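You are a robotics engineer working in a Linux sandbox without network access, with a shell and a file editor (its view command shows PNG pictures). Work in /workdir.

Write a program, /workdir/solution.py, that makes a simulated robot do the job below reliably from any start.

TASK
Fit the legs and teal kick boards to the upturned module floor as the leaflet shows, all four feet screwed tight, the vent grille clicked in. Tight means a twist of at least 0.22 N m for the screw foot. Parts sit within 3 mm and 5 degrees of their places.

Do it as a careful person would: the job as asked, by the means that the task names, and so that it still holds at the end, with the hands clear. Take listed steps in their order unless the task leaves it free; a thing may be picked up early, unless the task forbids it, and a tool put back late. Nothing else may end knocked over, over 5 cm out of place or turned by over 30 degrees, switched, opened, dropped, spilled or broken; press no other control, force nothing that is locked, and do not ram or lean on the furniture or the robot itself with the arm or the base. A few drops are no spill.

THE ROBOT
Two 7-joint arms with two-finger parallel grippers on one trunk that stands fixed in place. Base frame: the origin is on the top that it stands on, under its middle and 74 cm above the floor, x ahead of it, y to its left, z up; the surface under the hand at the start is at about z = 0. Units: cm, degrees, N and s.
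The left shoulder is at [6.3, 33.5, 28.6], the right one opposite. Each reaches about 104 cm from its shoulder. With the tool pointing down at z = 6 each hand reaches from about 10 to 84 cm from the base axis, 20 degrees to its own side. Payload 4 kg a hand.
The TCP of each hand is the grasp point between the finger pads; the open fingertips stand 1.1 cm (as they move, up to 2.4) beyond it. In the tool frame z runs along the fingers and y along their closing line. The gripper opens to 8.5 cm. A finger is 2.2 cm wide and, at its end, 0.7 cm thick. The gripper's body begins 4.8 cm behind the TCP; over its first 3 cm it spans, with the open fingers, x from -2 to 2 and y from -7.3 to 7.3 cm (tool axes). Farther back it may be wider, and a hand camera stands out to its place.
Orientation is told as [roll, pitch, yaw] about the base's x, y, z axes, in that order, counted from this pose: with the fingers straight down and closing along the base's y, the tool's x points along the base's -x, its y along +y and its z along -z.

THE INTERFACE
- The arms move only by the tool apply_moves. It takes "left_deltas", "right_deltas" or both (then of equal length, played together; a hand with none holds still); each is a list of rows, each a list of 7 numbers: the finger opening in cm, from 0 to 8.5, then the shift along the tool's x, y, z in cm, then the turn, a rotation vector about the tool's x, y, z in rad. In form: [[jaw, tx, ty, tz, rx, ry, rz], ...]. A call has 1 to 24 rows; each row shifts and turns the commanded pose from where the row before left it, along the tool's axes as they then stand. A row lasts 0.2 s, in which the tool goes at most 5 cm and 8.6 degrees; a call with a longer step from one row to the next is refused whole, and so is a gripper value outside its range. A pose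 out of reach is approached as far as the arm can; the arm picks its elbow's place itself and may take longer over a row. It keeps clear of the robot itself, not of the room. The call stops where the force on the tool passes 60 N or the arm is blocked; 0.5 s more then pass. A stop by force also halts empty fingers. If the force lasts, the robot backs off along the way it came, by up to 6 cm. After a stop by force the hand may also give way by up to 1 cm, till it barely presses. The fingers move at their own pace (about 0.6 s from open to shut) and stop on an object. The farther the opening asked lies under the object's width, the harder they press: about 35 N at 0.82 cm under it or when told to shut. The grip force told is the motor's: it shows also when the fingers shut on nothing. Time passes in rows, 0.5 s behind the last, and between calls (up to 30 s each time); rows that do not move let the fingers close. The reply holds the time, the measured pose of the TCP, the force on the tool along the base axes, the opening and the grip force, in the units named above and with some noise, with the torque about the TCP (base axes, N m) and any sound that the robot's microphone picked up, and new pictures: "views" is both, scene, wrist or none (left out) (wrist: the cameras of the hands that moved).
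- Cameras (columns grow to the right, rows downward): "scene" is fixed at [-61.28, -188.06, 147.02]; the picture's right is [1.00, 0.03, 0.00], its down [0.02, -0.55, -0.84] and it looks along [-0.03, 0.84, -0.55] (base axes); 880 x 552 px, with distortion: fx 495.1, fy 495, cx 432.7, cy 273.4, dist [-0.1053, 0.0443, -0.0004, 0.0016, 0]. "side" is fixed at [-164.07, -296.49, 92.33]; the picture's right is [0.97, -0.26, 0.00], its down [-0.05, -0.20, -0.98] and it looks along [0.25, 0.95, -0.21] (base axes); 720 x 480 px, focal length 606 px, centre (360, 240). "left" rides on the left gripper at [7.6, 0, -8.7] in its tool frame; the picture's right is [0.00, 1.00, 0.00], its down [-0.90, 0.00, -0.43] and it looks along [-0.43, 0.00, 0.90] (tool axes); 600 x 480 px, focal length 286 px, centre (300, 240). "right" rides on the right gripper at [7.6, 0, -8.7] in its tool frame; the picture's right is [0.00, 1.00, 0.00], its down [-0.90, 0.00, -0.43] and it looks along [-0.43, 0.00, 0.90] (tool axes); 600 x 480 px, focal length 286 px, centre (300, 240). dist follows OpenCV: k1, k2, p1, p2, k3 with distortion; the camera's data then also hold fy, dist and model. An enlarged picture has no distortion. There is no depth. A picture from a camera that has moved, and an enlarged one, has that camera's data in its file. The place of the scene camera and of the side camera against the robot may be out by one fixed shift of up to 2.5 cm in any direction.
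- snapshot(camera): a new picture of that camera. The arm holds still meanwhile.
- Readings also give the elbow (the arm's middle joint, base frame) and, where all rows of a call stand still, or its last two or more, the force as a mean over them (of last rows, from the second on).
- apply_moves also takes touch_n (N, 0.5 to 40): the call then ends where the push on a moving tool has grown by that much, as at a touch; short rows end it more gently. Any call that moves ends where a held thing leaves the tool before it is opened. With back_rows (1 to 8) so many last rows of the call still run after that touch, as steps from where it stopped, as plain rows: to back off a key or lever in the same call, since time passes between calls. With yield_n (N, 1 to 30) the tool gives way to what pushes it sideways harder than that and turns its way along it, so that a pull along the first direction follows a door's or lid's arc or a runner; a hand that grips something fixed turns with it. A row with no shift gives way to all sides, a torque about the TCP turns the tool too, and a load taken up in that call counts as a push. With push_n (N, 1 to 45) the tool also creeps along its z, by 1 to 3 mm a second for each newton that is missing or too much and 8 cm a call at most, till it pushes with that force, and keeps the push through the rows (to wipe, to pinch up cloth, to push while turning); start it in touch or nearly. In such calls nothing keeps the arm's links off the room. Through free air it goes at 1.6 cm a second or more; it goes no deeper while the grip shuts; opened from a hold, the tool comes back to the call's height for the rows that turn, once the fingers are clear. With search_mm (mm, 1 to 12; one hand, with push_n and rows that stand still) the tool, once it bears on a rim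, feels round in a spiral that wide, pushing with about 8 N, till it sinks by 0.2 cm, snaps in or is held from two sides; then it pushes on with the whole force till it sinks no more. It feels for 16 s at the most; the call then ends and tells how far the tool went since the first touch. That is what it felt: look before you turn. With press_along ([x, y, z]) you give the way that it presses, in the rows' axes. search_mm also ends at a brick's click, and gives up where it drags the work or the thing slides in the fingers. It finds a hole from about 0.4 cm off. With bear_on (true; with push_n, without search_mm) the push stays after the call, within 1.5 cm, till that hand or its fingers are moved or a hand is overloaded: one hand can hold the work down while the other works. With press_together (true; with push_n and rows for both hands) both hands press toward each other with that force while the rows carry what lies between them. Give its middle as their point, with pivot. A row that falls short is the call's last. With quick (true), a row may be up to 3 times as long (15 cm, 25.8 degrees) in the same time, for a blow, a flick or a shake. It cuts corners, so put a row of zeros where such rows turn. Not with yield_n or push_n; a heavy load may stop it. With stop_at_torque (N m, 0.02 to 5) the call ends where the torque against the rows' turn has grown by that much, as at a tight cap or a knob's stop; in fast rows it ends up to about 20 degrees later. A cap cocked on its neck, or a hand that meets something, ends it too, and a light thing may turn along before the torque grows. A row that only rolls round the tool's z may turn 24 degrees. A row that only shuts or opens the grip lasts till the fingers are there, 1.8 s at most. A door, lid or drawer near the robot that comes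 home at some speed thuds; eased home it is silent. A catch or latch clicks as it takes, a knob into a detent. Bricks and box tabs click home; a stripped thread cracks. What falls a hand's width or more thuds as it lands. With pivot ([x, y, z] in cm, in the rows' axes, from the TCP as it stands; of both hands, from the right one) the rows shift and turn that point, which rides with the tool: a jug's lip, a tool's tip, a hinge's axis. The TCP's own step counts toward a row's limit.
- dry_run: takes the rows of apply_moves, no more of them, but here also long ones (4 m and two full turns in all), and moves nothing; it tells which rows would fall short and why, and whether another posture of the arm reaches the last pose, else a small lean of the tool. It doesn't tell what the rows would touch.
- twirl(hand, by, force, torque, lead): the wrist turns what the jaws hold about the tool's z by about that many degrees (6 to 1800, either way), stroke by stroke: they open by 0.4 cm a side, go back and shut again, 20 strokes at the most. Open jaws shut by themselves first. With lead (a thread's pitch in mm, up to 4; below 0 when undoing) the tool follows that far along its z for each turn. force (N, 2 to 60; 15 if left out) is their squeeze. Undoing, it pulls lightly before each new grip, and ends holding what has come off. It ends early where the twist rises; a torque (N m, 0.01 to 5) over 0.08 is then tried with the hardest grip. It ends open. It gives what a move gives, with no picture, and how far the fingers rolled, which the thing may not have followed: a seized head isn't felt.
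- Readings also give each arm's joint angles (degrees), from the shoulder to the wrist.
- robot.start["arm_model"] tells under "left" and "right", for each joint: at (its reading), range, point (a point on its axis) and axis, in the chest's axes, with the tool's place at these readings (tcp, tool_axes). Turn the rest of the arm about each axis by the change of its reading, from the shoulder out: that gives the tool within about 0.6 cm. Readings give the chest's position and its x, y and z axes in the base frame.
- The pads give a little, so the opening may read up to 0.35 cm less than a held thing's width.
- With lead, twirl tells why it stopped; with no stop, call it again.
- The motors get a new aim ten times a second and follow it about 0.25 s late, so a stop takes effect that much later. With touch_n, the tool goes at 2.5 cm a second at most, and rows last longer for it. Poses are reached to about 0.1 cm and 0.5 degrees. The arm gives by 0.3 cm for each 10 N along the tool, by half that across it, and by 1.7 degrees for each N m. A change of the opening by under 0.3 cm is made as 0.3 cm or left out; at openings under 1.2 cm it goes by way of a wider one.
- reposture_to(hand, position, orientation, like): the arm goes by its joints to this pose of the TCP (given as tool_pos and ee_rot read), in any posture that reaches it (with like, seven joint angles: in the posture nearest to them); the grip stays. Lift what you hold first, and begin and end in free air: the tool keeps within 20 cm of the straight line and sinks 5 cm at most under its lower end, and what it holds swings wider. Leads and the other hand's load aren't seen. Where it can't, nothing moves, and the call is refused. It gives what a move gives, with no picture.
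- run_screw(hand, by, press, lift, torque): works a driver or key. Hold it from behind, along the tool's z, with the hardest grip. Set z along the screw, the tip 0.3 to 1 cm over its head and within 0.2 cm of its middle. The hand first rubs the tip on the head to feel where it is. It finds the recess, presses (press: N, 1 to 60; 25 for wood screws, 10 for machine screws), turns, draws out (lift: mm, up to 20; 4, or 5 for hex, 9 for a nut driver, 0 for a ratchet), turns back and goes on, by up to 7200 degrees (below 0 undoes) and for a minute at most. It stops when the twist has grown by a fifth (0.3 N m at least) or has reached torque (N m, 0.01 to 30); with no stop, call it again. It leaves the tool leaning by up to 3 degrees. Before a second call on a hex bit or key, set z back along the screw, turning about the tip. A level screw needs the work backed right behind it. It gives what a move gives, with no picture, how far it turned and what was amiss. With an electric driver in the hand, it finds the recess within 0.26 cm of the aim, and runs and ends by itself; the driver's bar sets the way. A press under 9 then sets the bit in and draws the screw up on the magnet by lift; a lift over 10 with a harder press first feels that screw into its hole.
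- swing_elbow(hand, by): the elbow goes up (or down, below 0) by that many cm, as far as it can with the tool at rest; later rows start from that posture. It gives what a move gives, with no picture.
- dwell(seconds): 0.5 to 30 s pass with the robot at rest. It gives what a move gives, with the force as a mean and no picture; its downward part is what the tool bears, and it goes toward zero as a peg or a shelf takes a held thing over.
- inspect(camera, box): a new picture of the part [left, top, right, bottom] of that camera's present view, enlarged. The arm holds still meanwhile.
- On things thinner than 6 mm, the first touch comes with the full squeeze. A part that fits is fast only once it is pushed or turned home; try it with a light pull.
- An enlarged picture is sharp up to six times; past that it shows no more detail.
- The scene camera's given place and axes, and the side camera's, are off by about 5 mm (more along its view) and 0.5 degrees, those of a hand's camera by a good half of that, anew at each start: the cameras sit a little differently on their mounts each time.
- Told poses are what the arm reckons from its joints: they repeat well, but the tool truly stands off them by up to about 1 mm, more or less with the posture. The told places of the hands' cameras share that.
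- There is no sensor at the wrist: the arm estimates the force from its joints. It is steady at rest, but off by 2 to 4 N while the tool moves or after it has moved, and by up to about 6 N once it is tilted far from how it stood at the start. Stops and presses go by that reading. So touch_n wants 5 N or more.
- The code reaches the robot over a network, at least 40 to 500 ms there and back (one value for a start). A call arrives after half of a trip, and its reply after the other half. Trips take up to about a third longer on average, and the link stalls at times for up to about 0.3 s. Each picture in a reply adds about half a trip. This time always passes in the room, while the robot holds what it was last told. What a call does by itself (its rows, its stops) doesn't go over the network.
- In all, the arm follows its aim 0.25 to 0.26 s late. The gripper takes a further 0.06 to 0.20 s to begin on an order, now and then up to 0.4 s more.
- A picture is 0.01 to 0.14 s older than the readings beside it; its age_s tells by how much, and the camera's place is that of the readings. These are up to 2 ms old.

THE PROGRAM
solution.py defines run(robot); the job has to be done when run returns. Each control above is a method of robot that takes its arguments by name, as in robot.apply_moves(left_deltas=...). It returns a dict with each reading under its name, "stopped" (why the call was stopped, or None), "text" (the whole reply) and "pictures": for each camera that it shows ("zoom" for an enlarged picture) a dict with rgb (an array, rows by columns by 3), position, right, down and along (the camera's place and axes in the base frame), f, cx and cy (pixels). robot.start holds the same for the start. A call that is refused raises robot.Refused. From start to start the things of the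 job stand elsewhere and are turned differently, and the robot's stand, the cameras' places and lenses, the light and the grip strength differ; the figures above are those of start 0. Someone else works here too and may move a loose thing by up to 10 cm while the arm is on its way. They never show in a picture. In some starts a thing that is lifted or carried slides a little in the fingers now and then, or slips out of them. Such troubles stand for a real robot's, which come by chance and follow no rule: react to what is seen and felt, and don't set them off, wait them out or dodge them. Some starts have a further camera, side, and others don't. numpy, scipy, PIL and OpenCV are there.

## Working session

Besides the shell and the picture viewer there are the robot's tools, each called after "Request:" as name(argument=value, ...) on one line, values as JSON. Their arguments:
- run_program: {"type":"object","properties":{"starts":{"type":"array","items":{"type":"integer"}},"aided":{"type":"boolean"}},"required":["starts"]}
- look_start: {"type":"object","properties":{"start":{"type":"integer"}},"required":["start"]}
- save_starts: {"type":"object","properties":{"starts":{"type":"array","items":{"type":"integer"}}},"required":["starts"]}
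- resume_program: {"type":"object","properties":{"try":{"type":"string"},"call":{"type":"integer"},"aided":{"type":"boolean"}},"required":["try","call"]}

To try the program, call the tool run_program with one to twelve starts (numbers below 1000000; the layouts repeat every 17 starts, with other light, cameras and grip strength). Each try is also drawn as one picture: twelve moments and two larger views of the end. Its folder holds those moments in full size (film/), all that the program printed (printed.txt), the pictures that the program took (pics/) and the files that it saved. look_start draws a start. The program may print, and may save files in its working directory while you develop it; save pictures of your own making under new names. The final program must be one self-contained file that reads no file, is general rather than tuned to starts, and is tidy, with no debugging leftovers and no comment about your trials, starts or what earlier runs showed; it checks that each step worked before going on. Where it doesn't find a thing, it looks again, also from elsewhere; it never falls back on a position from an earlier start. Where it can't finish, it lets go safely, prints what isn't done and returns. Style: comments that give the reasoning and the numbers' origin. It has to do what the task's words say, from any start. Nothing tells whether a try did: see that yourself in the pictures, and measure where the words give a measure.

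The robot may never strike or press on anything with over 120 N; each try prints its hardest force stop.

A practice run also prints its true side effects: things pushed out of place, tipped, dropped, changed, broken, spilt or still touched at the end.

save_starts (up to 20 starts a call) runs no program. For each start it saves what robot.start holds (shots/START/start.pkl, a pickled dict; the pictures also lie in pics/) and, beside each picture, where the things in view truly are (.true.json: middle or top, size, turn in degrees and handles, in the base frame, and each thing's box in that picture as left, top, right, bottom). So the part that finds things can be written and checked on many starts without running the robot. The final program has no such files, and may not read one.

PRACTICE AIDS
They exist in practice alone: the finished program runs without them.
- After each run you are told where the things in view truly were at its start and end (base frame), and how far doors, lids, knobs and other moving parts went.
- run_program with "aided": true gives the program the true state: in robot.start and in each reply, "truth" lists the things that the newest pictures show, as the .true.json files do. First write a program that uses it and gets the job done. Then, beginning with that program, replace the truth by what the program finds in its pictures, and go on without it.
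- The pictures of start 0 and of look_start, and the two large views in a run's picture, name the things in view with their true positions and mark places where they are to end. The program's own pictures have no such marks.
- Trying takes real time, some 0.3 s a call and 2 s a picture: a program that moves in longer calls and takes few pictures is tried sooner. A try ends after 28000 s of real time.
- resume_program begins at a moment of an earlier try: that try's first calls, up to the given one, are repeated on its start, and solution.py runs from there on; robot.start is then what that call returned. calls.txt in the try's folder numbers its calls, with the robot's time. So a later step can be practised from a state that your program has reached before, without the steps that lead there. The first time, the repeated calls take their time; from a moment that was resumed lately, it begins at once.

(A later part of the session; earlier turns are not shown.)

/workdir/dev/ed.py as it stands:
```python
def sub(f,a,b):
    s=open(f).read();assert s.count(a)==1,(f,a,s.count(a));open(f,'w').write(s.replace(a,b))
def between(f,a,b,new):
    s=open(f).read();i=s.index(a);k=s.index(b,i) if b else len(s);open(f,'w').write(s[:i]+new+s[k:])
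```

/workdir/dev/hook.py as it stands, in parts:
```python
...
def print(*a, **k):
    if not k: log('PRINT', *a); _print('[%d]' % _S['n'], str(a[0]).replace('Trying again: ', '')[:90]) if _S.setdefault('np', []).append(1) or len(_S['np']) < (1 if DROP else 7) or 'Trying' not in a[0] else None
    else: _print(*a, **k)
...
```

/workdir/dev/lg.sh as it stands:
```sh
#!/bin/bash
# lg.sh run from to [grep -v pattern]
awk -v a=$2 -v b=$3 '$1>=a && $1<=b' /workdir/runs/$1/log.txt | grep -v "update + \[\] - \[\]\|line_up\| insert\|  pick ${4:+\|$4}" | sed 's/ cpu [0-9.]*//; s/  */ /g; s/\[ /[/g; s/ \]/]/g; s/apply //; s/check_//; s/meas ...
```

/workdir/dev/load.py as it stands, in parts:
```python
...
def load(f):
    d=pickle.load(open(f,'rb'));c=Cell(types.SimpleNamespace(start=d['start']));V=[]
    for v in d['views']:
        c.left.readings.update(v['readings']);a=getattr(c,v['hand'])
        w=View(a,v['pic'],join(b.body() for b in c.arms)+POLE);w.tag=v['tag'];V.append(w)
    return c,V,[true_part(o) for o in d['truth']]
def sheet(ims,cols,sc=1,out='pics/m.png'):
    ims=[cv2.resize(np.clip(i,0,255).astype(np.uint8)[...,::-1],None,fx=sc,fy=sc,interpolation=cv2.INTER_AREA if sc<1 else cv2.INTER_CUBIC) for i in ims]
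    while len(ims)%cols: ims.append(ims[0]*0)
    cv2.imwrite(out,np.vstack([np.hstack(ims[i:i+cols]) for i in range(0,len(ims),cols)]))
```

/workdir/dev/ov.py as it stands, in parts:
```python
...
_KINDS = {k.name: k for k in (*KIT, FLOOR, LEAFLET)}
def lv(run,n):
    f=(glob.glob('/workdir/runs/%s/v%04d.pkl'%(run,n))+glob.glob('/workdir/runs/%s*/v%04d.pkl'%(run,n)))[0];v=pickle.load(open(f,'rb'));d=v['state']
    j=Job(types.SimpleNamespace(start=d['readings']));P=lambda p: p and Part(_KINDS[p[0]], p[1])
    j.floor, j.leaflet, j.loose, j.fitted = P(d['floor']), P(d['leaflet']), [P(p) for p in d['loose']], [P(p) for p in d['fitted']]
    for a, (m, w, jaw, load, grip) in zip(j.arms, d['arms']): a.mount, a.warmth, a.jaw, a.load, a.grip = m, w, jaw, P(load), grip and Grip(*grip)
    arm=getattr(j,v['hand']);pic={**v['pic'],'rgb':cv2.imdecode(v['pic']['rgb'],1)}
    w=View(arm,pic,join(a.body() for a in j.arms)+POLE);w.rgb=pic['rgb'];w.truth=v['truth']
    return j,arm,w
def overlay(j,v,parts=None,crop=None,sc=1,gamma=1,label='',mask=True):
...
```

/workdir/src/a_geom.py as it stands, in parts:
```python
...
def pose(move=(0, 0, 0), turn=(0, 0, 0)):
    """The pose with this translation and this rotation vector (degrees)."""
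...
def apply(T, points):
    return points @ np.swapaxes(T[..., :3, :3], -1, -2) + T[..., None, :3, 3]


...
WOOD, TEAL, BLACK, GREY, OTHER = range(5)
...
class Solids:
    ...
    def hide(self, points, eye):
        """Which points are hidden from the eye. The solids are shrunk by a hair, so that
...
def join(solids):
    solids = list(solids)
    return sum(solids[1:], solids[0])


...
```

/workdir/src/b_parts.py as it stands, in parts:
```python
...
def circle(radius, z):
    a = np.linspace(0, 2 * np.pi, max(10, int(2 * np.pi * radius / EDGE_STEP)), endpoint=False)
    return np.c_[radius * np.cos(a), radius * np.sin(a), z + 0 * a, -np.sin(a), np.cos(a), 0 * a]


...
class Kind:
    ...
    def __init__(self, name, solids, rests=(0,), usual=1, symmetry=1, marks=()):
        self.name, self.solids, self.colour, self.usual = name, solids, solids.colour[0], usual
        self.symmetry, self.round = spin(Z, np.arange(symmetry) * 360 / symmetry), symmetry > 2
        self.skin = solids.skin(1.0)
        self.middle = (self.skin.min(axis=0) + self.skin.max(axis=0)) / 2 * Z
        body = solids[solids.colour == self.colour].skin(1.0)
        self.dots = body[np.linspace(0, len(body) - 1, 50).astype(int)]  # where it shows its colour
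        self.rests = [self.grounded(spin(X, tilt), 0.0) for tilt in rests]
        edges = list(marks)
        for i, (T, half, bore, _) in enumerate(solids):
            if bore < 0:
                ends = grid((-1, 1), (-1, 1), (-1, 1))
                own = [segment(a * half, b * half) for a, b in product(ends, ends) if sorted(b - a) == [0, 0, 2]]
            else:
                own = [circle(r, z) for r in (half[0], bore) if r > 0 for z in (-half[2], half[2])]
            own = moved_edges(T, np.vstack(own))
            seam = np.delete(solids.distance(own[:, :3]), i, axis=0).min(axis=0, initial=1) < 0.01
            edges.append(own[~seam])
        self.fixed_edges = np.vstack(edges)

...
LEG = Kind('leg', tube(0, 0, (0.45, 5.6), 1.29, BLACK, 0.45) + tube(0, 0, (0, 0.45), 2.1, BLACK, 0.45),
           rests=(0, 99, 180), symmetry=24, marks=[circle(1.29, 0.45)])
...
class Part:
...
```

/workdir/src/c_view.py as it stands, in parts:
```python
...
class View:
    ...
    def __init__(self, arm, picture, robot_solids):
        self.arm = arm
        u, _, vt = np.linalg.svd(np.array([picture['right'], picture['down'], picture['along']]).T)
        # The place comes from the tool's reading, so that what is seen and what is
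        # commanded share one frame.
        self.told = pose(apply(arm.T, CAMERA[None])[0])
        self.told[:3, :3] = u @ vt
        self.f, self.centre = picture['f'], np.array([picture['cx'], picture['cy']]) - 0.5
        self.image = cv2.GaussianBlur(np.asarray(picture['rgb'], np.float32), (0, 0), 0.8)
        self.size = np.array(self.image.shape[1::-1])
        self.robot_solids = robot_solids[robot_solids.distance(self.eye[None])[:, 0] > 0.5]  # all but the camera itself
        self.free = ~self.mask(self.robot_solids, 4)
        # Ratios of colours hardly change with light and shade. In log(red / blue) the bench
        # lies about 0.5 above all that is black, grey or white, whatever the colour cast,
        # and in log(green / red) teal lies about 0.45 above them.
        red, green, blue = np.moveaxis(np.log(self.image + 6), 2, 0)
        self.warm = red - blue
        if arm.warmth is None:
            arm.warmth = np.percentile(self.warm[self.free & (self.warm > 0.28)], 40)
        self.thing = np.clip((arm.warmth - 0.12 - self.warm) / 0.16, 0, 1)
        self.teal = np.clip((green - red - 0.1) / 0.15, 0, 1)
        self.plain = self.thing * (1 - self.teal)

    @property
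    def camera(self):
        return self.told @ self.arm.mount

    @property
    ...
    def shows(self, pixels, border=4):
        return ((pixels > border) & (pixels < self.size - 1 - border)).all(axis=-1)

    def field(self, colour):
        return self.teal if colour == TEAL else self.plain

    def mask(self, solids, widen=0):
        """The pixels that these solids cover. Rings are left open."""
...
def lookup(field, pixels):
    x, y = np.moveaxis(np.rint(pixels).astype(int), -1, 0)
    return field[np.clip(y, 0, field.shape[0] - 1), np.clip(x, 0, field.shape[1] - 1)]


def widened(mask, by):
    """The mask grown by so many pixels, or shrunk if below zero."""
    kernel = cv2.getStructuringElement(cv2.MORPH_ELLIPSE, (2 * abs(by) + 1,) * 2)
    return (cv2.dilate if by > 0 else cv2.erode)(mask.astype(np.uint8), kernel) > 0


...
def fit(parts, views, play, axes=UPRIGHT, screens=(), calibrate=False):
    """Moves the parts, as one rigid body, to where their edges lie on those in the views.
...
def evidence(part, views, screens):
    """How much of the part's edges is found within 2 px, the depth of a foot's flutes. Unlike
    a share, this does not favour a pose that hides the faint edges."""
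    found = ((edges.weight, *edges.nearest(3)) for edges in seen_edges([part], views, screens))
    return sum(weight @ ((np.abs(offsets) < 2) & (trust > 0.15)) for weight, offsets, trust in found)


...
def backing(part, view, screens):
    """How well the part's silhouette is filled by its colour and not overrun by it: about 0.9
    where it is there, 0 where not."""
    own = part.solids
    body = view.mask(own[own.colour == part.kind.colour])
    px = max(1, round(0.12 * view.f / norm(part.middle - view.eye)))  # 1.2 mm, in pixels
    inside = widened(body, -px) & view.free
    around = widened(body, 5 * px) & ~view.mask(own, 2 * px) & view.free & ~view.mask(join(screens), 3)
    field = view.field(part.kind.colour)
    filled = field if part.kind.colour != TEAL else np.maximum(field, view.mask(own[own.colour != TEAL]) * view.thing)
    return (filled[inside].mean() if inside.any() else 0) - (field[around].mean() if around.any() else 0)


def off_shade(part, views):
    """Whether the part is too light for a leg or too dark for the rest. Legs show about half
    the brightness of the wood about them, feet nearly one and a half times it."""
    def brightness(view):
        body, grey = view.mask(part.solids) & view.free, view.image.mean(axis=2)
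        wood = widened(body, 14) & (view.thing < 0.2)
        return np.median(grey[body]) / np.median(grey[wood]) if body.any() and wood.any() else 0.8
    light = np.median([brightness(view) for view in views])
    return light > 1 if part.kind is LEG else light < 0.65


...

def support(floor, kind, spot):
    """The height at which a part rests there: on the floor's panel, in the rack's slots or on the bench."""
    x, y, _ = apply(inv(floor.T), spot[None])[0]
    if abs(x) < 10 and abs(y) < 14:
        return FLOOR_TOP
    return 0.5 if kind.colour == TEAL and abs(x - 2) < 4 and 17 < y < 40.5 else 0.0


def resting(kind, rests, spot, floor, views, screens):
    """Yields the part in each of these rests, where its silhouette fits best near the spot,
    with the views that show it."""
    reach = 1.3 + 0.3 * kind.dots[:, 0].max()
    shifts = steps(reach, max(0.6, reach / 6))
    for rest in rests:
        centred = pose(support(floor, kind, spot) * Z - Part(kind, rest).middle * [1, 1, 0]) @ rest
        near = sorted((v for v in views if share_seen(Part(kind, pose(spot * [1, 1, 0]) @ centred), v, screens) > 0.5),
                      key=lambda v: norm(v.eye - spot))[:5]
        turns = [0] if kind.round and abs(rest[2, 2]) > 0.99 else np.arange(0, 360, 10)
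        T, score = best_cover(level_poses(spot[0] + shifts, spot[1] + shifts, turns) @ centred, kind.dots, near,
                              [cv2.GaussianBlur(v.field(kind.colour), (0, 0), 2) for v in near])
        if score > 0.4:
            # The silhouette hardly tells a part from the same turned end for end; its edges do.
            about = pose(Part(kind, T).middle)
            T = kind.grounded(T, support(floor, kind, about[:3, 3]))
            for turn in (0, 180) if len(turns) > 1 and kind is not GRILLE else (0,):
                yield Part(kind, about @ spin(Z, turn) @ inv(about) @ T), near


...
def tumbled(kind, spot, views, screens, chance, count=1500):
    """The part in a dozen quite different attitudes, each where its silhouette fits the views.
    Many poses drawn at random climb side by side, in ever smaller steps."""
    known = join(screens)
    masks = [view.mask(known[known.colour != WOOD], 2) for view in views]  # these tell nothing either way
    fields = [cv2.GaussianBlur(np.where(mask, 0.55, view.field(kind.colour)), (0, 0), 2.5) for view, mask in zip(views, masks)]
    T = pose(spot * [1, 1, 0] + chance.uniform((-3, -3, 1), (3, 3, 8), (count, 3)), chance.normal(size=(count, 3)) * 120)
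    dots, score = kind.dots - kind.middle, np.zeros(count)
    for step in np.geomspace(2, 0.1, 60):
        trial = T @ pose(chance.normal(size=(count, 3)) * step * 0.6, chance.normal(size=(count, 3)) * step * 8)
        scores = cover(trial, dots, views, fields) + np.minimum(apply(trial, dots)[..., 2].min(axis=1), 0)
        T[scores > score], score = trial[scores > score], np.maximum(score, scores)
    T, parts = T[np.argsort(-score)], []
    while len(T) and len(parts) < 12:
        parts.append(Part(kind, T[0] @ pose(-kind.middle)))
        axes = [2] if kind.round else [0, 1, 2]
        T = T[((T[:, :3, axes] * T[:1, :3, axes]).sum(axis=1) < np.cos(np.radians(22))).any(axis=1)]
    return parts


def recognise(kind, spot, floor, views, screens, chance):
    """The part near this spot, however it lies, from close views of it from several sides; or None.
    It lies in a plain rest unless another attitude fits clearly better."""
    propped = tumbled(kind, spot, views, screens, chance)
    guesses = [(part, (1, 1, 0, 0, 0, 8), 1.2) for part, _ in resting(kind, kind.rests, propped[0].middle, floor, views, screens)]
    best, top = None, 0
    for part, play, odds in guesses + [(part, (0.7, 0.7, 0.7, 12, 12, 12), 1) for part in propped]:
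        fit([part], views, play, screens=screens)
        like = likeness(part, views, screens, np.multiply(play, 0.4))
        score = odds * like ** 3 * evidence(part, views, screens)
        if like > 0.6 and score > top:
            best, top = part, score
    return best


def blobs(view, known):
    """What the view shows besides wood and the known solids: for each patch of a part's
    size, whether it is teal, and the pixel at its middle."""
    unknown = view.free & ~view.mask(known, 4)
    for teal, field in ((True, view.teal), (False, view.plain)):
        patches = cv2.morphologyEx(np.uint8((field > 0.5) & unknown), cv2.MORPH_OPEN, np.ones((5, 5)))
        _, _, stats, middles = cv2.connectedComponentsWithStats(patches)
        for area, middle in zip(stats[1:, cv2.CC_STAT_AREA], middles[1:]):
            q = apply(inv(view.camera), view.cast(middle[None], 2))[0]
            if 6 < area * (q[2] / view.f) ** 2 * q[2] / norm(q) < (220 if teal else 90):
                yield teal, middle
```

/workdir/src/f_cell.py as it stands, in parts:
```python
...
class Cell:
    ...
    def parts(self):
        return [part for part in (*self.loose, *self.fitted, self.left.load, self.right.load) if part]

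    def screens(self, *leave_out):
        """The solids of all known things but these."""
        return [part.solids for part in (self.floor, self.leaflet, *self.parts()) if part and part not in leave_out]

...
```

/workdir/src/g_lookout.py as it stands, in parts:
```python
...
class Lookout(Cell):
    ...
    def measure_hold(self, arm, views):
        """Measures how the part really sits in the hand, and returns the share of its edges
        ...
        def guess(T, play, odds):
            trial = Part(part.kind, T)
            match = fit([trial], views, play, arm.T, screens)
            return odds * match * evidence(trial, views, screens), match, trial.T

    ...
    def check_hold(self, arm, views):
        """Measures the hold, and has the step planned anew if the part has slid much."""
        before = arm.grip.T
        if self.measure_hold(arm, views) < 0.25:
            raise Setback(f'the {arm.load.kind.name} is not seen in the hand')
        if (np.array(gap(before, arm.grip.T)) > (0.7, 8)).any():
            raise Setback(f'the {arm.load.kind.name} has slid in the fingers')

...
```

```bash
cd /workdir && cat dev/hook.py dev/load.py; dev/lg.sh 024_start10 150 250 | head -90
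```

```text
# ---- development hook (not part of the final program)
import pickle, time, traceback
np.set_printoptions(precision=2, suppress=True, linewidth=200)
_LOG = open('log.txt', 'a', buffering=1)
_S = dict(n=CALL0, job=None, t=0.0, truth={}, depth=0)
def log(*a): print('%d %.0fs' % (_S['n'], _S['t']), ' ' * _S['depth'], *a, file=_LOG)
_print = print
def print(*a, **k):
    if not k: log('PRINT', *a); _print('[%d]' % _S['n'], str(a[0]).replace('Trying again: ', '')[:90]) if _S.setdefault('np', []).append(1) or len(_S['np']) < (1 if DROP else 7) or 'Trying' not in a[0] else None
    else: _print(*a, **k)
def _p6(T): return np.r_[T[:3, 3], turn_of(T)]
_call = Arm.call
def _logged_call(self, method, **a):
    _S['n'] += 1
    try:
        r = _call(self, method, **a)
        if 'heard' in r['text'] and 'heard' not in r: log('KEYS', list(r))
    finally:
        r = self.readings; _S['t'] = r['time']
        for o in r.get('truth') or []: _S['truth'][o['name'], round(o['centre'][0]), round(o['centre'][1])] = o
        opt = {k: v for k, v in a.items() if not k.endswith('deltas') and k not in ('views', 'hand', 'press_along')}
        extra = [l for l in r.get('text', '').split('\n') if not l.startswith(('left', 'right', 'time', 'chest', 'truth', 'stopped', 'picture'))]
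        rows = a.get(self.name + '_deltas', [])
        if r.get('stopped') or opt or extra or VERBOSE:
            log('.', self.name[0], method[:5], len(rows), opt, self.reading('tool_pos'), 'F', self.reading('force'), 'w', self.width, (r.get('stopped') or '')[:110], ' | '.join(extra)[:260])
    return r
Arm.call = _logged_call
def _wrap(cls, name, show=None):
    f = getattr(cls, name)
    def g(self, *a, **k):
        if show is None: log(name, *[getattr(x, 'name', None) or getattr(getattr(x, 'kind', None), 'name', '') for x in a])
        _S['depth'] += 1
        t = time.process_time()
        pre = show and show(self, a, None, None)
        try: r = f(self, *a, **k)
        finally: _S['depth'] -= 1
        if show: log(name, *show(self, a, r, pre), 'cpu %.1f' % (time.process_time() - t))
        return r
    setattr(cls, name, g)
for _n in ('pick', 'pass_over', 'set_down', 'insert', 'line_up', 'tighten', 'turn_right_way_up', 'survey', 'useful_place'): _wrap(Job, _n)
_wrap(Job, 'measure_hold', lambda s, a, r, pre: a[0].grip.hold if pre is None else ('m %.2f' % r, 'd', a[0].grip.hold[:3, :3] @ (inv(pre) @ a[0].grip.hold)[:3, :3] @ a[0].load.kind.middle * 0 + apply(a[0].grip.hold, a[0].load.kind.middle[None])[0] - apply(pre, a[0].load.kind.middle[None])[0], turn_of(a[0].grip.hold @ inv(pre)), 'at', a[0].load.middle))
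_wrap(Job, 'check_floor', lambda s, a, r, pre: s.floor.T if pre is None else ('m %.2f' % r, _p6(inv(pre) @ s.floor.T)[[0, 1, 5]]))
_wrap(Job, 'in_place', lambda s, a, r, pre: 1 if pre is None else (a[0].kind.name, r[0], r[1] and np.r_[r[1].middle - a[0].middle, gap(r[1].T, a[0].T)[1]]))
_wrap(Job, 'update', lambda s, a, r, pre: [list(s.loose)] if pre is None else ('+', [(p.kind.name, p.middle.round(1).tolist(), round(float(p.T[2, 2]), 1)) for p in s.loose if p not in pre[0]], '-', [(p.kind.name, p.middle.round(1).tolist()) for p in pre[0] if p not in s.loose]))
_wrap(Job, 'choose', lambda s, a, r, pre: 1 if pre is None else (None,) if r is None else (r[0].middle, r[1].name, 'grip', r[2].T[:3, 3], r[2].T[:3, 2], 'q', r[1].joints(r[3] @ r[2].T).round()))
_wrap(Job, 'travel', lambda s, a, r, pre: 1 if pre is None else (a[0].name[0], a[1][:3, 3], a[0].posture().round(), a[0].reading('joint angles').round()))
_rec = recognise
def recognise(kind, spot, floor, views, screens, chance):
    t = time.process_time(); p = _rec(kind, spot, floor, views, screens, chance)
    log('recognise', kind.name, spot.round(1), len(views), p and (p.middle.round(2), p.T[2, :3].round(2)), 'cpu %.1f' % (time.process_time() - t))
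    pickle.dump(dict(kind=kind.name, spot=spot, T=p and p.T, views=_S['looks'][-len(views):]), open('r%04d.pkl' % _S['n'], 'wb'))
    return p
_like = likeness
def likeness(part, views, screens, *a):
    T = part.T; s = _like(part, views, screens, *a)
    if _S['job'] and part in _S['job'].loose: log('confirm %.2f' % s, part.middle - Part(part.kind, T).middle)
    return s
_KINDS = {k.name: k for k in (*KIT, FLOOR, LEAFLET)}
def _state(j):
    P = lambda p: p and (p.kind.name, p.T)
    return dict(floor=P(j.floor), leaflet=P(j.leaflet), loose=[P(p) for p in j.loose], fitted=[P(p) for p in j.fitted],
                arms=[(a.mount, a.warmth, a.jaw, P(a.load), a.grip and (a.grip.T, a.grip.width)) for a in j.arms],
                readings={k: v for k, v in j.left.readings.items() if k not in ('pictures', 'truth')})
def _restore(j, d):
    P = lambda p: p and Part(_KINDS[p[0]], p[1])
    j.floor, j.leaflet, j.loose, j.fitted = P(d['floor']), P(d['leaflet']), [P(p) for p in d['loose']], [P(p) for p in d['fitted']]
    for a, (m, w, jaw, load, grip) in zip(j.arms, d['arms']): a.mount, a.warmth, a.jaw, a.load, a.grip = m, w, jaw, P(load), grip and Grip(*grip)
_look = Job.look
def _saved_look(self, arm):
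    _S['job'] = self
    v = _look(self, arm); _S.setdefault('looks', []).append(_S['n'])
    pic = arm.readings['pictures'][arm.name]
    pickle.dump(dict(state=_state(self), hand=arm.name, pic={**pic, 'rgb': cv2.imencode('.jpg', np.asarray(pic['rgb']), [1, 95])[1]}, truth=arm.readings.get('truth')), open('v%04d.pkl' % _S['n'], 'wb'))
    return v
Job.look = _saved_look
_fit_part = Job.fit_part
def _checkpointed(self, kind):
    pickle.dump(_state(self), open('s%04d.pkl' % _S['n'], 'wb')); log('=== fit_part', kind.name)
    if STOP_AT is not None and len(self.fitted) >= STOP_AT: raise SystemExit
    return _fit_part(self, kind)
Job.fit_part = _checkpointed
_travel = Job.travel
def _dropping(self, arm, goal):
    rng = _S.setdefault('rng', np.random.default_rng(abs(int(1e4 * self.floor.T[0, 3])) + SEED)) if self.floor else None
    key = len(self.fitted)
    if arm.load and DROP and key not in _S.setdefault('dropped', set()):
        _S['dropped'].add(key)
        path = self.route(arm, goal) if rng.random() < DROP and (not KINDS or arm.load.kind.name[:2] in KINDS) else None
        if path is not None:
            k = rng.integers(0, max(1, len(path) - 1)); lo = max(0, k - 12)
            if lo: arm.follow(path[:lo])
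            poses = np.concatenate([arm.T[None], path[lo:k + 3]])
            rows = [[0.0 if i < k - lo else arm.grip.width + 1.2, *D[:3, 3].tolist(), *np.radians(turn_of(D)).tolist()] for i, D in enumerate(inv(poses[:-1]) @ poses[1:])]
            log('INJECTED DROP', arm.load.kind.name, (path[k] @ arm.grip.hold)[:3, 3])
            arm.call('apply_moves', **{arm.name + '_deltas': rows + [[rows[-1][0]] + [0] * 6]})
            arm.set_jaw(0.0); arm.set_jaw(0.0)
    return _travel(self, arm, goal)
Job.travel = _dropping
_run = run
def run(robot):
    try:
        if STATE:
            d = pickle.loads(STATE)
            robot.start = {**d['readings'], **robot.start, 'arm_model': d['readings']['arm_model'], 'chest position': d['readings']['chest position']}
            Job.survey = lambda self: _restore(self, d)
            skip = [len(d['fitted'])]
            def fit_part(self, kind):
                if skip[0]: skip[0] -= 1
                else: _checkpointed(self, kind)
            Job.fit_part = fit_part
        _run(robot)
        log('END')
    except SystemExit: pass
    except Exception:
        log(traceback.format_exc()); _print('[%d]' % _S['n'], traceback.format_exc()[-120:])
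import pickle,types,glob,sys,time,os
exec(''.join(open(f).read() for f in sorted(glob.glob('/workdir/src/*.py'))))
np.set_printoptions(precision=2,suppress=True,linewidth=170)
RUNS=sorted(glob.glob('/workdir/runs/*/survey.pkl'))
def true_part(o):
    n=o['name'];c=np.array(o['centre'],float);R=spin(Z,o['yaw'])
    if n.endswith('leg'): return Part(LEG,pose(c-2.8*Z))
    if n.endswith('foot'): return Part(FOOT,pose(c-1.1*Z))
    if n.startswith('short'): return Part(SHORT,pose(c)@R@pose((0,-2.5,-2.9)))
    if n.startswith('long'): return Part(LONG,pose(c)@R@pose((0,-2.3,-2.9)))
    if n.endswith('grille'): return Part(GRILLE,pose(c)@R@spin(X,o['tilt'])@pose((0,0,-1.95)))
    if n.endswith('floor'): return Part(FLOOR,pose(c*[1,1,0])@R@spin(Z,90))
    if n.endswith('leaflet'): return Part(LEAFLET,pose(c*[1,1,0])@R@spin(Z,90))
def load(f):
    d=pickle.load(open(f,'rb'));c=Cell(types.SimpleNamespace(start=d['start']));V=[]
    for v in d['views']:
        c.left.readings.update(v['readings']);a=getattr(c,v['hand'])
        w=View(a,v['pic'],join(b.body() for b in c.arms)+POLE);w.tag=v['tag'];V.append(w)
    return c,V,[true_part(o) for o in d['truth']]
def sheet(ims,cols,sc=1,out='pics/m.png'):
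    ims=[cv2.resize(np.clip(i,0,255).astype(np.uint8)[...,::-1],None,fx=sc,fy=sc,interpolation=cv2.INTER_AREA if sc<1 else cv2.INTER_CUBIC) for i in ims]
    while len(ims)%cols: ims.append(ims[0]*0)
    cv2.imwrite(out,np.vstack([np.hstack(ims[i:i+cols]) for i in range(0,len(ims),cols)]))
153 0s === fit_part short board
153 0s choose [34.53 15.52 3.4] left grip [0. 0. 5.65] [0. 0. -1.] q [-31. 29. 126. 0. 25. -32.]
155 304s travel l [34.53 15.52 12.15] [-31. 20. 122. -0. 38. -31.] [39. 20. 10. 123. -6. 38. -25.]
156 305s confirm 0.94 [-0.06 -0.03 0.]
158 308s . l 9 {'touch_n': 10.0} [34.6 15.56 6.18] F [-1.1 -0.5 0.7] w 3.2 
161 312s hold m 0.94 d [-0.09 -0.01 -0.05] [0.25 -0.01 0.06] at [34.49 15.6 11.51]
162 317s . l 24 {} [33.24 10.58 17.01] F [0.8 0.5 0.9] w 0.0 stopped in row 17 (left hand): the held thing left the tool; the commanded pose is now the measured one 
162 317s PRINT Trying again: the short board slipped out of the fingers.
163 318s travel l [33.3 10.65 26.] [-39. 9. 106. -0. 65. 96.] [23. 10. -19. 105. 3. 65. 92.]
166 326s travel l [33.49 18.81 21.84] [-12. 7. 119. -18. 57. -74.] [20. 7. 9. 119. -19. 57. -72.]
169 333s travel l [29.16 9.78 21.84] [-58. 13. 112. 15. 63. 58.] [38. 15. -24. 111. 21. 65. 51.]
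171 336s travel l [34.59 9.73 21.84] [-43. 24. 95. 4. 76. 14.] [35. 25. -10. 95. 8. 76. 10.]
172 337s recognise short board [31.9 14. 3.] 3 None
173 357s travel l [33.3 10.65 26.] [-39. 9. 106. -0. 65. -84.] [44. 9. 6. 106. -1. 65. -83.]
175 360s travel l [33.77 19.95 21.84] [-10. 4. 123. -19. 52. -88.] [27. 4. 18. 123. -21. 52. -86.]
178 367s travel l [32.45 10.03 21.84] [-52. 18. 105. 13. 67. 47.] [41. 18. -13. 105. 17. 68. 43.]
180 371s travel l [37.62 11.65 21.84] [-35. 26. 92. 1. 77. 5.] [36. 26. 2. 92. 1. 77. 6.]
181 372s recognise short board [33.8 14.9 3.] 3 (array([31.93, 11.96, 2.83]), array([-0.06, 0.97, 0.24]))
181 372s choose [31.93 11.96 2.83] right grip [2.5 1.57 2.9] [0. -1. 0.] q [70. 48. 87. -20. 46. 1.]
182 394s travel l [28. 42.87 32.] [24. -9. 113. -0. 77. 5.] [4. -11. 23. 113. 4. 77. -2.]
185 403s travel r [30.44 15.07 10.02] [71. 43. 85. -18. 54. -1.] [73. 43. 4. 85. 15. 53. 4.]
186 404s confirm 0.62 [-0.13 0.03 -0.]
188 407s . r 9 {'touch_n': 10.0} [31.74 14.66 4.18] F [0.9 0.4 -0.2] w 7.79 
191 412s PRINT Trying again: the fingers missed the short board.
191 412s choose [31.8 11.99 2.83] right grip [2.98 1.79 2.9] [-0.26 -0.97 0.] q [72. 58. 67. -18. 71. -3.]
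193 419s travel r [30.43 17.09 9.92] [73. 56. 61. -17. 80. -4.] [78. 56. 12. 61. 8. 79. 10.]
194 419s confirm 0.37 [-0.86 0.88 -0.]
194 419s PRINT Trying again: the short board is not where it was.
196 427s travel r [28. -53.13 32.] [-42. -1. 105. -0. 76. -4.] [7. -3. 48. 106. 2. 76. 1.]
197 431s travel l [30.94 12.88 26.] [-39. 5. 110. 0. 65. 51.] [34. 6. -5. 110. 1. 65. 50.]
199 437s travel l [33.77 19.1 21.84] [-12. 7. 120. -18. 55. -79.] [25. 6. 15. 120. -20. 56. -76.]
202 444s travel l [30.49 9.64 21.84] [-55. 15. 109. 15. 65. 54.] [42. 16. -17. 108. 19. 66. 49.]
204 448s travel l [35.88 10.2 21.84] [-40. 25. 93. 3. 76. 11.] [38. 25. -2. 93. 4. 76. 11.]
205 449s recognise short board [32.8 14.2 3.] 3 (array([32.62, 12.32, 2.42]), array([-0.03, -1. , -0.09]))
205 449s choose [32.62 12.32 2.42] left grip [-2.5 -1.57 2.9] [0. 1. 0.] q [-43. 31. 129. 7. 14. 45.]
207 473s travel l [31.79 10.12 10.04] [-43. 22. 127. 4. 26. 47.] [35. 22. -10. 127. 12. 27. 39.]
208 474s confirm 0.79 [-0.03 0.02 -0.]
210 477s . l 9 {'touch_n': 10.0} [32.27 9.82 4.09] F [-0.6 -1.4 1.2] w 7.85 
213 481s hold m 0.81 d [-0.11 0.05 0.23] [-0.14 0.15 0.02] at [32.64 12.33 10.21]
213 481s pass_over left 
214 486s travel l [41.36 8.96 35.9] [-28. -9. 119. -17. 31. -24.] [20. -9. -6. 119. -20. 31. -21.]
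216 491s travel r [38.7 -0.46 37.18] [10. 10. 114. 69. 67. -57.] [30. 10. 24. 115. -71. 71. 58.]
218 493s hold m 0.44 d [0.01 -0.06 -0.27] [-0.6 -0.05 -0.03] at [39.97 7.81 33.6]
220 498s . r 9 {'touch_n': 10.0} [38.6 5.11 34.4] F [-0.7 -2.9 -2.5] w 3.23 
225 503s hold m 0.59 d [-0.07 -0.02 -0.04] [-0.22 -0.13 -0.01] at [39.86 7.82 33.64]
226 507s travel l [28. 42.87 32.] [24. -9. 112. -0. 77. -26.] [-3. -10. 17. 113. 3. 77. -30.]
227 510s travel r [31.04 8.24 15.91] [59. 32. 92. 0. 56. 59.] [80. 34. 34. 93. -22. 59. -39.]
228 511s hold m 0.49 d [0.16 0.02 0.03] [0.06 0.5 0.11] at [32.66 8.28 13.26]
232 515s hold m 0.51 d [0.11 0.02 0.02] [-0.15 -0.03 -0.06] at [32.63 8.27 10.92]
232 515s floor m 0.64 [0.02 0.1 0.15]
234 518s hold m 0.55 d [0.21 0.01 0.01] [-0.08 0.2 0.02] at [32.68 8.36 10.89]
234 518s floor m 0.63 [0.01 -0. -0.07]
238 522s hold m 0.50 d [0.14 0. -0.02] [-0.13 -0.26 -0.01] at [32.63 8.37 10.94]
238 522s floor m 0.65 [-0.02 0.01 0.03]
241 526s hold m 0.49 d [-0.04 0. 0.01] [-0.06 -0.1 -0.] at [32.38 8.38 10.88]
241 526s floor m 0.67 [-0.01 0. -0.05]
244 534s . r 24 {'touch_n': 8.0} [30.46 8.42 7.62] F [-0.2 0.6 -0.3] w 1.19 
245 534s . r 1 {'touch_n': 8.0} [30.42 8.33 7.52] F [0.3 0.8 -0.5] w 1.19 
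246 535s hold m 0.59 d [0.01 -0.01 0.01] [0.01 -0.02 0.01] at [32.45 8.34 4.75]
249 539s floor m 0.64 [0.01 -0. 0.04]
249 539s in_place short board True [0. 0.02 -0.27 0.36]
249 539s === fit_part long board
249 539s choose [35.54 33.49 3.4] left grip [-0.98 0. 3.55] [-0.26 0. -0.97] q [1. 35. 122. 0. 38. 1.]
```

```bash
cd /workdir && cat > dev/rv.py <<'E'
import sys
_a=sys.argv[1:];sys.argv=['x'];__name__='x'
exec(open('/workdir/dev/ov.py').read())
ims=[]
for n in _a[1:]:
    r=pickle.load(open(glob.glob('/workdir/runs/%s*/r%04d.pkl'%(_a[0],int(n)))[0],'rb'))
    for k in r['views']:
        j,a,v=lv(_a[0],k)
        ims.append(overlay(j,v,[Part(_KINDS[r['kind']],r['T'])] if r['T'] is not None else [],label='%s %d'%(n,k)))
sheet(ims,3,0.85)
E
python dev/rv.py 024_start10 172 181 205
```

```text
(no output)
```

View /workdir/pics/m.png

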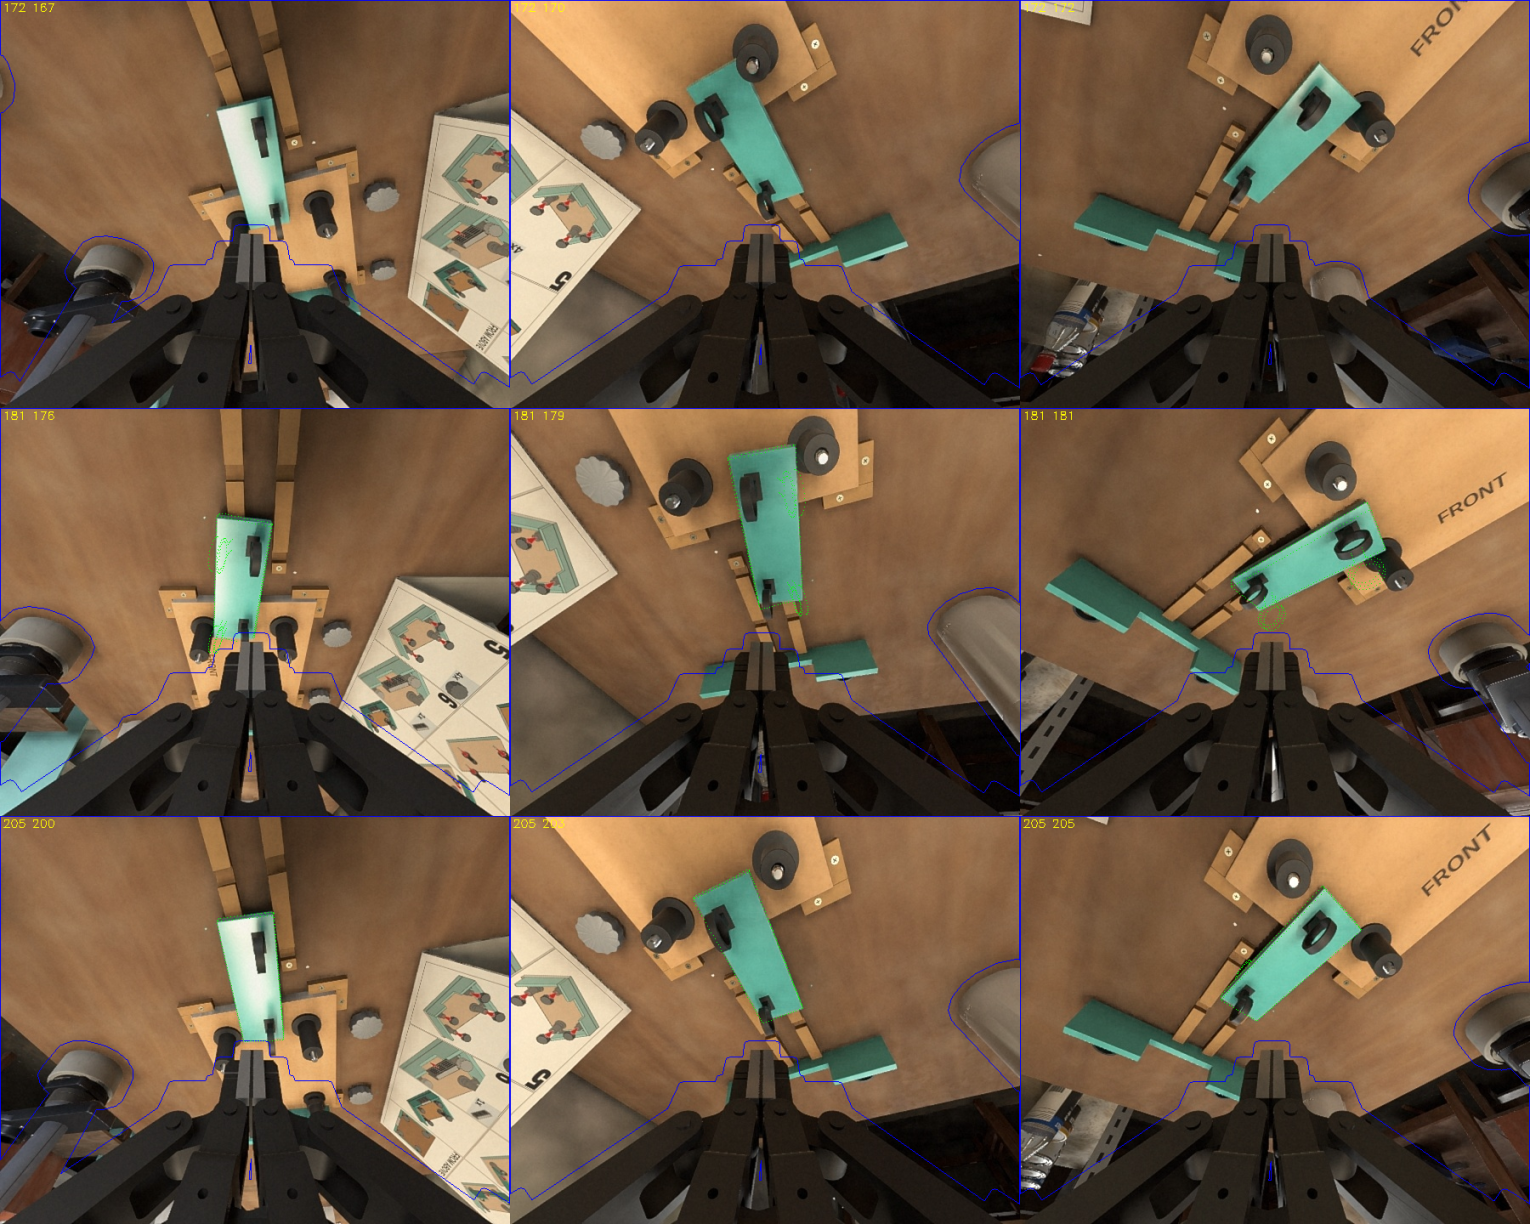

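```bash
cd /workdir && cat > dev/t1.py <<'E'
import sys
_a=sys.argv[1:];sys.argv=['x'];__name__='x'
exec(open('/workdir/dev/ov.py').read())
ims=[]
for k in (167,170,200):
    j,a,v=lv('024_start10',k)
    grey=v.image.mean(axis=2);wood=np.median(grey[v.free&(v.thing<0.2)])
    print(wood, v.image[170,285],v.image[150,275],v.image[160,308],v.image[200,300])
    ims+=[v.rgb,np.dstack([v.plain,v.teal,v.thing*(grey>1.7*wood)])*255, np.dstack([v.plain*(grey<0.7*wood)]*3)*255]
sheet(ims,3,0.7)
E
python dev/t1.py
```

```text
96.84694 [226.74 229.7  216.4 ] [232.69 231.75 221.63] [51.95 50.79 46.69] [222.85 231.31 217.7 ]
101.362404 [ 97.36 177.36 154.36] [ 93.47 168.47 147.44] [ 94.24 172.02 151.1 ] [ 96.31 178.31 155.33]
103.188126 [225.86 239.5  221.64] [217.81 236.56 214.88] [58.37 56.6  48.78] [238.02 241.78 230.99]
```

View /workdir/pics/m.png

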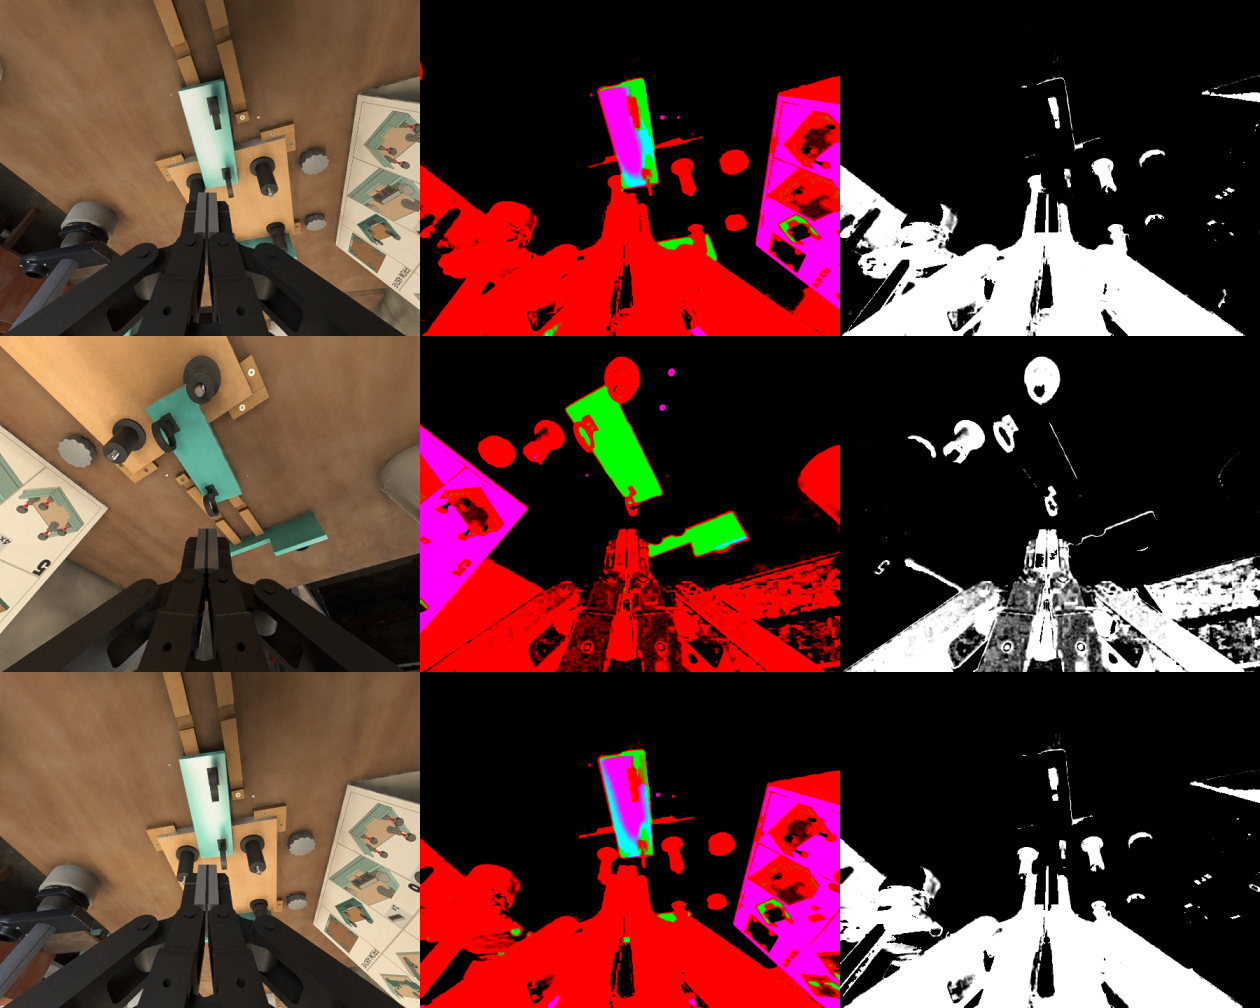

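```bash
cd /workdir && cp -r src src_old3 && cat > dev/e.py <<'E'
exec(open('dev/ed.py').read())
f='src/b_parts.py'
sub(f,"""        self.rests = [self.grounded""","""        # The middle line of each ring, and the half turns that leave the body where it is.
        self.rings = np.vstack([np.empty((0, 3))] + [apply(T, circle(1.55, 0)[:, :3]) for T, _, bore, _ in solids if bore > 1])
        self.flips = pose(self.middle) @ pose(turn=180 * np.array([0 * X, X, Y, Z])[:2 if self.round else 4]) @ pose(-self.middle)
        self.rests = [self.grounded""")
f='src/c_view.py'
sub(f,"""        self.plain = self.thing * (1 - self.teal)
""","""        self.plain = self.thing * (1 - self.teal)
        # A board that mirrors the lamp turns white, over twice as bright as the wood.
        self.grey = self.image.mean(axis=2)
        glare = self.thing * (self.grey > 1.8 * np.average(self.grey, weights=1.001 - self.thing))
        self.fields = {TEAL: np.maximum(self.teal, glare), BLACK: self.plain * (1 - glare), GREY: self.plain}
""")
sub(f,"""    def field(self, colour):
        return self.teal if colour == TEAL else self.plain

""","")
sub(f,"view.field(part.kind.colour)","view.fields[part.kind.colour]")
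sub(f,"v.field(kind.colour)","v.fields[kind.colour]")
sub(f,"view.field(kind.colour)","view.fields[kind.colour]")
between(f,"def off_shade(","def support(",'''def ring_shares(part, views, screens):
    """How much of a board's rings should be seen and shows black, and how much doesn't."""
    points, own = apply(part.T, part.kind.rings), part.solids
    shares = np.zeros(2)
    for view in views if len(points) else ():
        pixels = view.pixels(points)
        seen = view.shows(pixels) & ~join([own[own.colour == TEAL], view.robot_solids, *screens]).hide(points, view.eye)
        black = widened(view.fields[BLACK] > 0.5, 1)
        shares += [(seen & lookup(field, pixels)).mean() / len(views) for field in (black, ~black)]
    return shares


def off_shade(part, views, screens):
    """Whether a board lacks its rings, a leg is too light, or another part too dark. Legs show
    about half the brightness of the wood about them, feet nearly one and a half times it."""
    if part.kind.colour == TEAL:
        black, other = ring_shares(part, views, screens)
        return other > 0.1 + 0.7 * black

    def brightness(view):
        body = view.mask(part.solids) & view.free
        wood = widened(body, 14) & (view.thing < 0.2)
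        return np.median(view.grey[body]) / np.median(view.grey[wood]) if body.any() and wood.any() else 0.8
    light = np.median([brightness(view) for view in views])
    return light > 1 if part.kind is LEG else light < 0.65


def likeness(part, views, screens, play=(1, 1, 0, 0, 0, 8)):
    """Fits a part to the views, as a rule along a level top, and tells how well it explains them (0 to 1)."""
    match = fit([part], views, play, screens=screens)
    return 0.6 * np.median([backing(part, view, screens) for view in views]) + 0.4 * match - 0.3 * off_shade(part, views, screens)


''')
between(f,"    T, parts = T[np.argsort(-score)], []","def blobs(",'''    T, parts = T[np.argsort(-score)], []
    while len(T) and len(parts) < 8:
        parts.append(Part(kind, T[0] @ pose(-kind.middle)))
        axes = [2] if kind.round else [0, 1, 2]
        T = T[(np.abs((T[:, :3, axes] * T[:1, :3, axes]).sum(axis=1)) < np.cos(np.radians(15))).any(axis=1)]
    return parts


def recognise(kind, spot, floor, views, screens, chance):
    """The part near this spot, however it lies, from close views of it from several sides; or None.
    It lies in a plain rest unless another attitude fits clearly better."""
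    def judged(part, play, odds):
        fit([part], views, play, screens=screens)
        like = likeness(part, views, screens, np.multiply(play, 0.4))
        black, other = ring_shares(part, views, screens)
        sunk = apply(part.T, kind.skin)[:, 2].min() < -0.4
        return odds * like ** 3 * (1 + 0.5 * (black - other)) * (1 - 0.5 * sunk) * evidence(part, views, screens), like, part

    anyhow = 0.7, 0.7, 0.7, 12, 12, 12
    found = sorted((judged(part, anyhow, 1) for part in tumbled(kind, spot, views, screens, chance)), key=lambda guess: -guess[0])
    # A silhouette leaves open which end is which, and which face.
    found += [judged(Part(kind, part.T @ flip), anyhow, 1) for _, _, part in found[:3] for flip in kind.flips[1:]]
    found += [judged(part, (1, 1, 0, 0, 0, 8), 1.2) for part, _ in resting(kind, kind.rests, found[0][2].middle, floor, views, screens)]
    _, like, part = max(found, key=lambda guess: guess[0])
    return part if like > 0.6 else None


''')
sub(f,"in a dozen quite different attitudes","in eight quite different attitudes")
f='src/g_lookout.py'
sub(f,"""        if self.measure_hold(arm, views) < 0.25:""","""        if self.measure_hold(arm, views) < 0.25 or arm.load.kind.colour == TEAL and off_shade(arm.load, views, self.screens(arm.load)):""")
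E
python dev/e.py && cat > dev/rr.py <<'E'
# re-run recognise on saved cases: rr.py run:n ...
import sys
_a=sys.argv[1:];sys.argv=['x'];__name__='x'
exec(open('/workdir/dev/ov.py').read())
ims=[]
for c in _a:
    run,n=c.split(':')
    r=pickle.load(open(glob.glob('/workdir/runs/%s*/r%04d.pkl'%(run,int(n)))[0],'rb'));run=os.path.basename(os.path.dirname(glob.glob('/workdir/runs/%s*/r%04d.pkl'%(run,int(n)))[0]))
    L=[lv(run,k) for k in r['views']];j=L[-1][0];V=[l[2] for l in L];t=time.process_time()
    p=recognise(_KINDS[r['kind']],r['spot'],j.floor,V,j.screens(),np.random.default_rng(0))
    print(c,r['kind'],p and (p.middle,p.T[2,:3],'like %.2f'%likeness(Part(p.kind,p.T),V,j.screens(),(0.1,)*6),ring_shares(p,V,j.screens())),'%.1fs'%(time.process_time()-t))
    for v in V:
        x,y=np.clip(v.pixels((p.middle if p else r['spot'])[None])[0].astype(int),(150,120),(450,360))
        ims.append(overlay(j,v,[p] if p else [],crop=(x-150,y-120,x+150,y+120),sc=1.3,label=c,mask=False))
    ims+=[ims[-1]*0]*(3-len(V))
sheet(ims,3)
E
python dev/rr.py 024_start10:172 024_start10:181 024_start10:205
```

```text
024_start10:172 short board (array([31.91, 11.92,  2.42]), array([0.05, 1.  , 0.02]), 'like 0.88', array([0.97, 0.03])) 29.9s
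024_start10:181 short board (array([31.91, 11.93,  2.42]), array([0.05, 1.  , 0.03]), 'like 0.91', array([0.88, 0.01])) 28.7s
024_start10:205 short board None 29.1s
```

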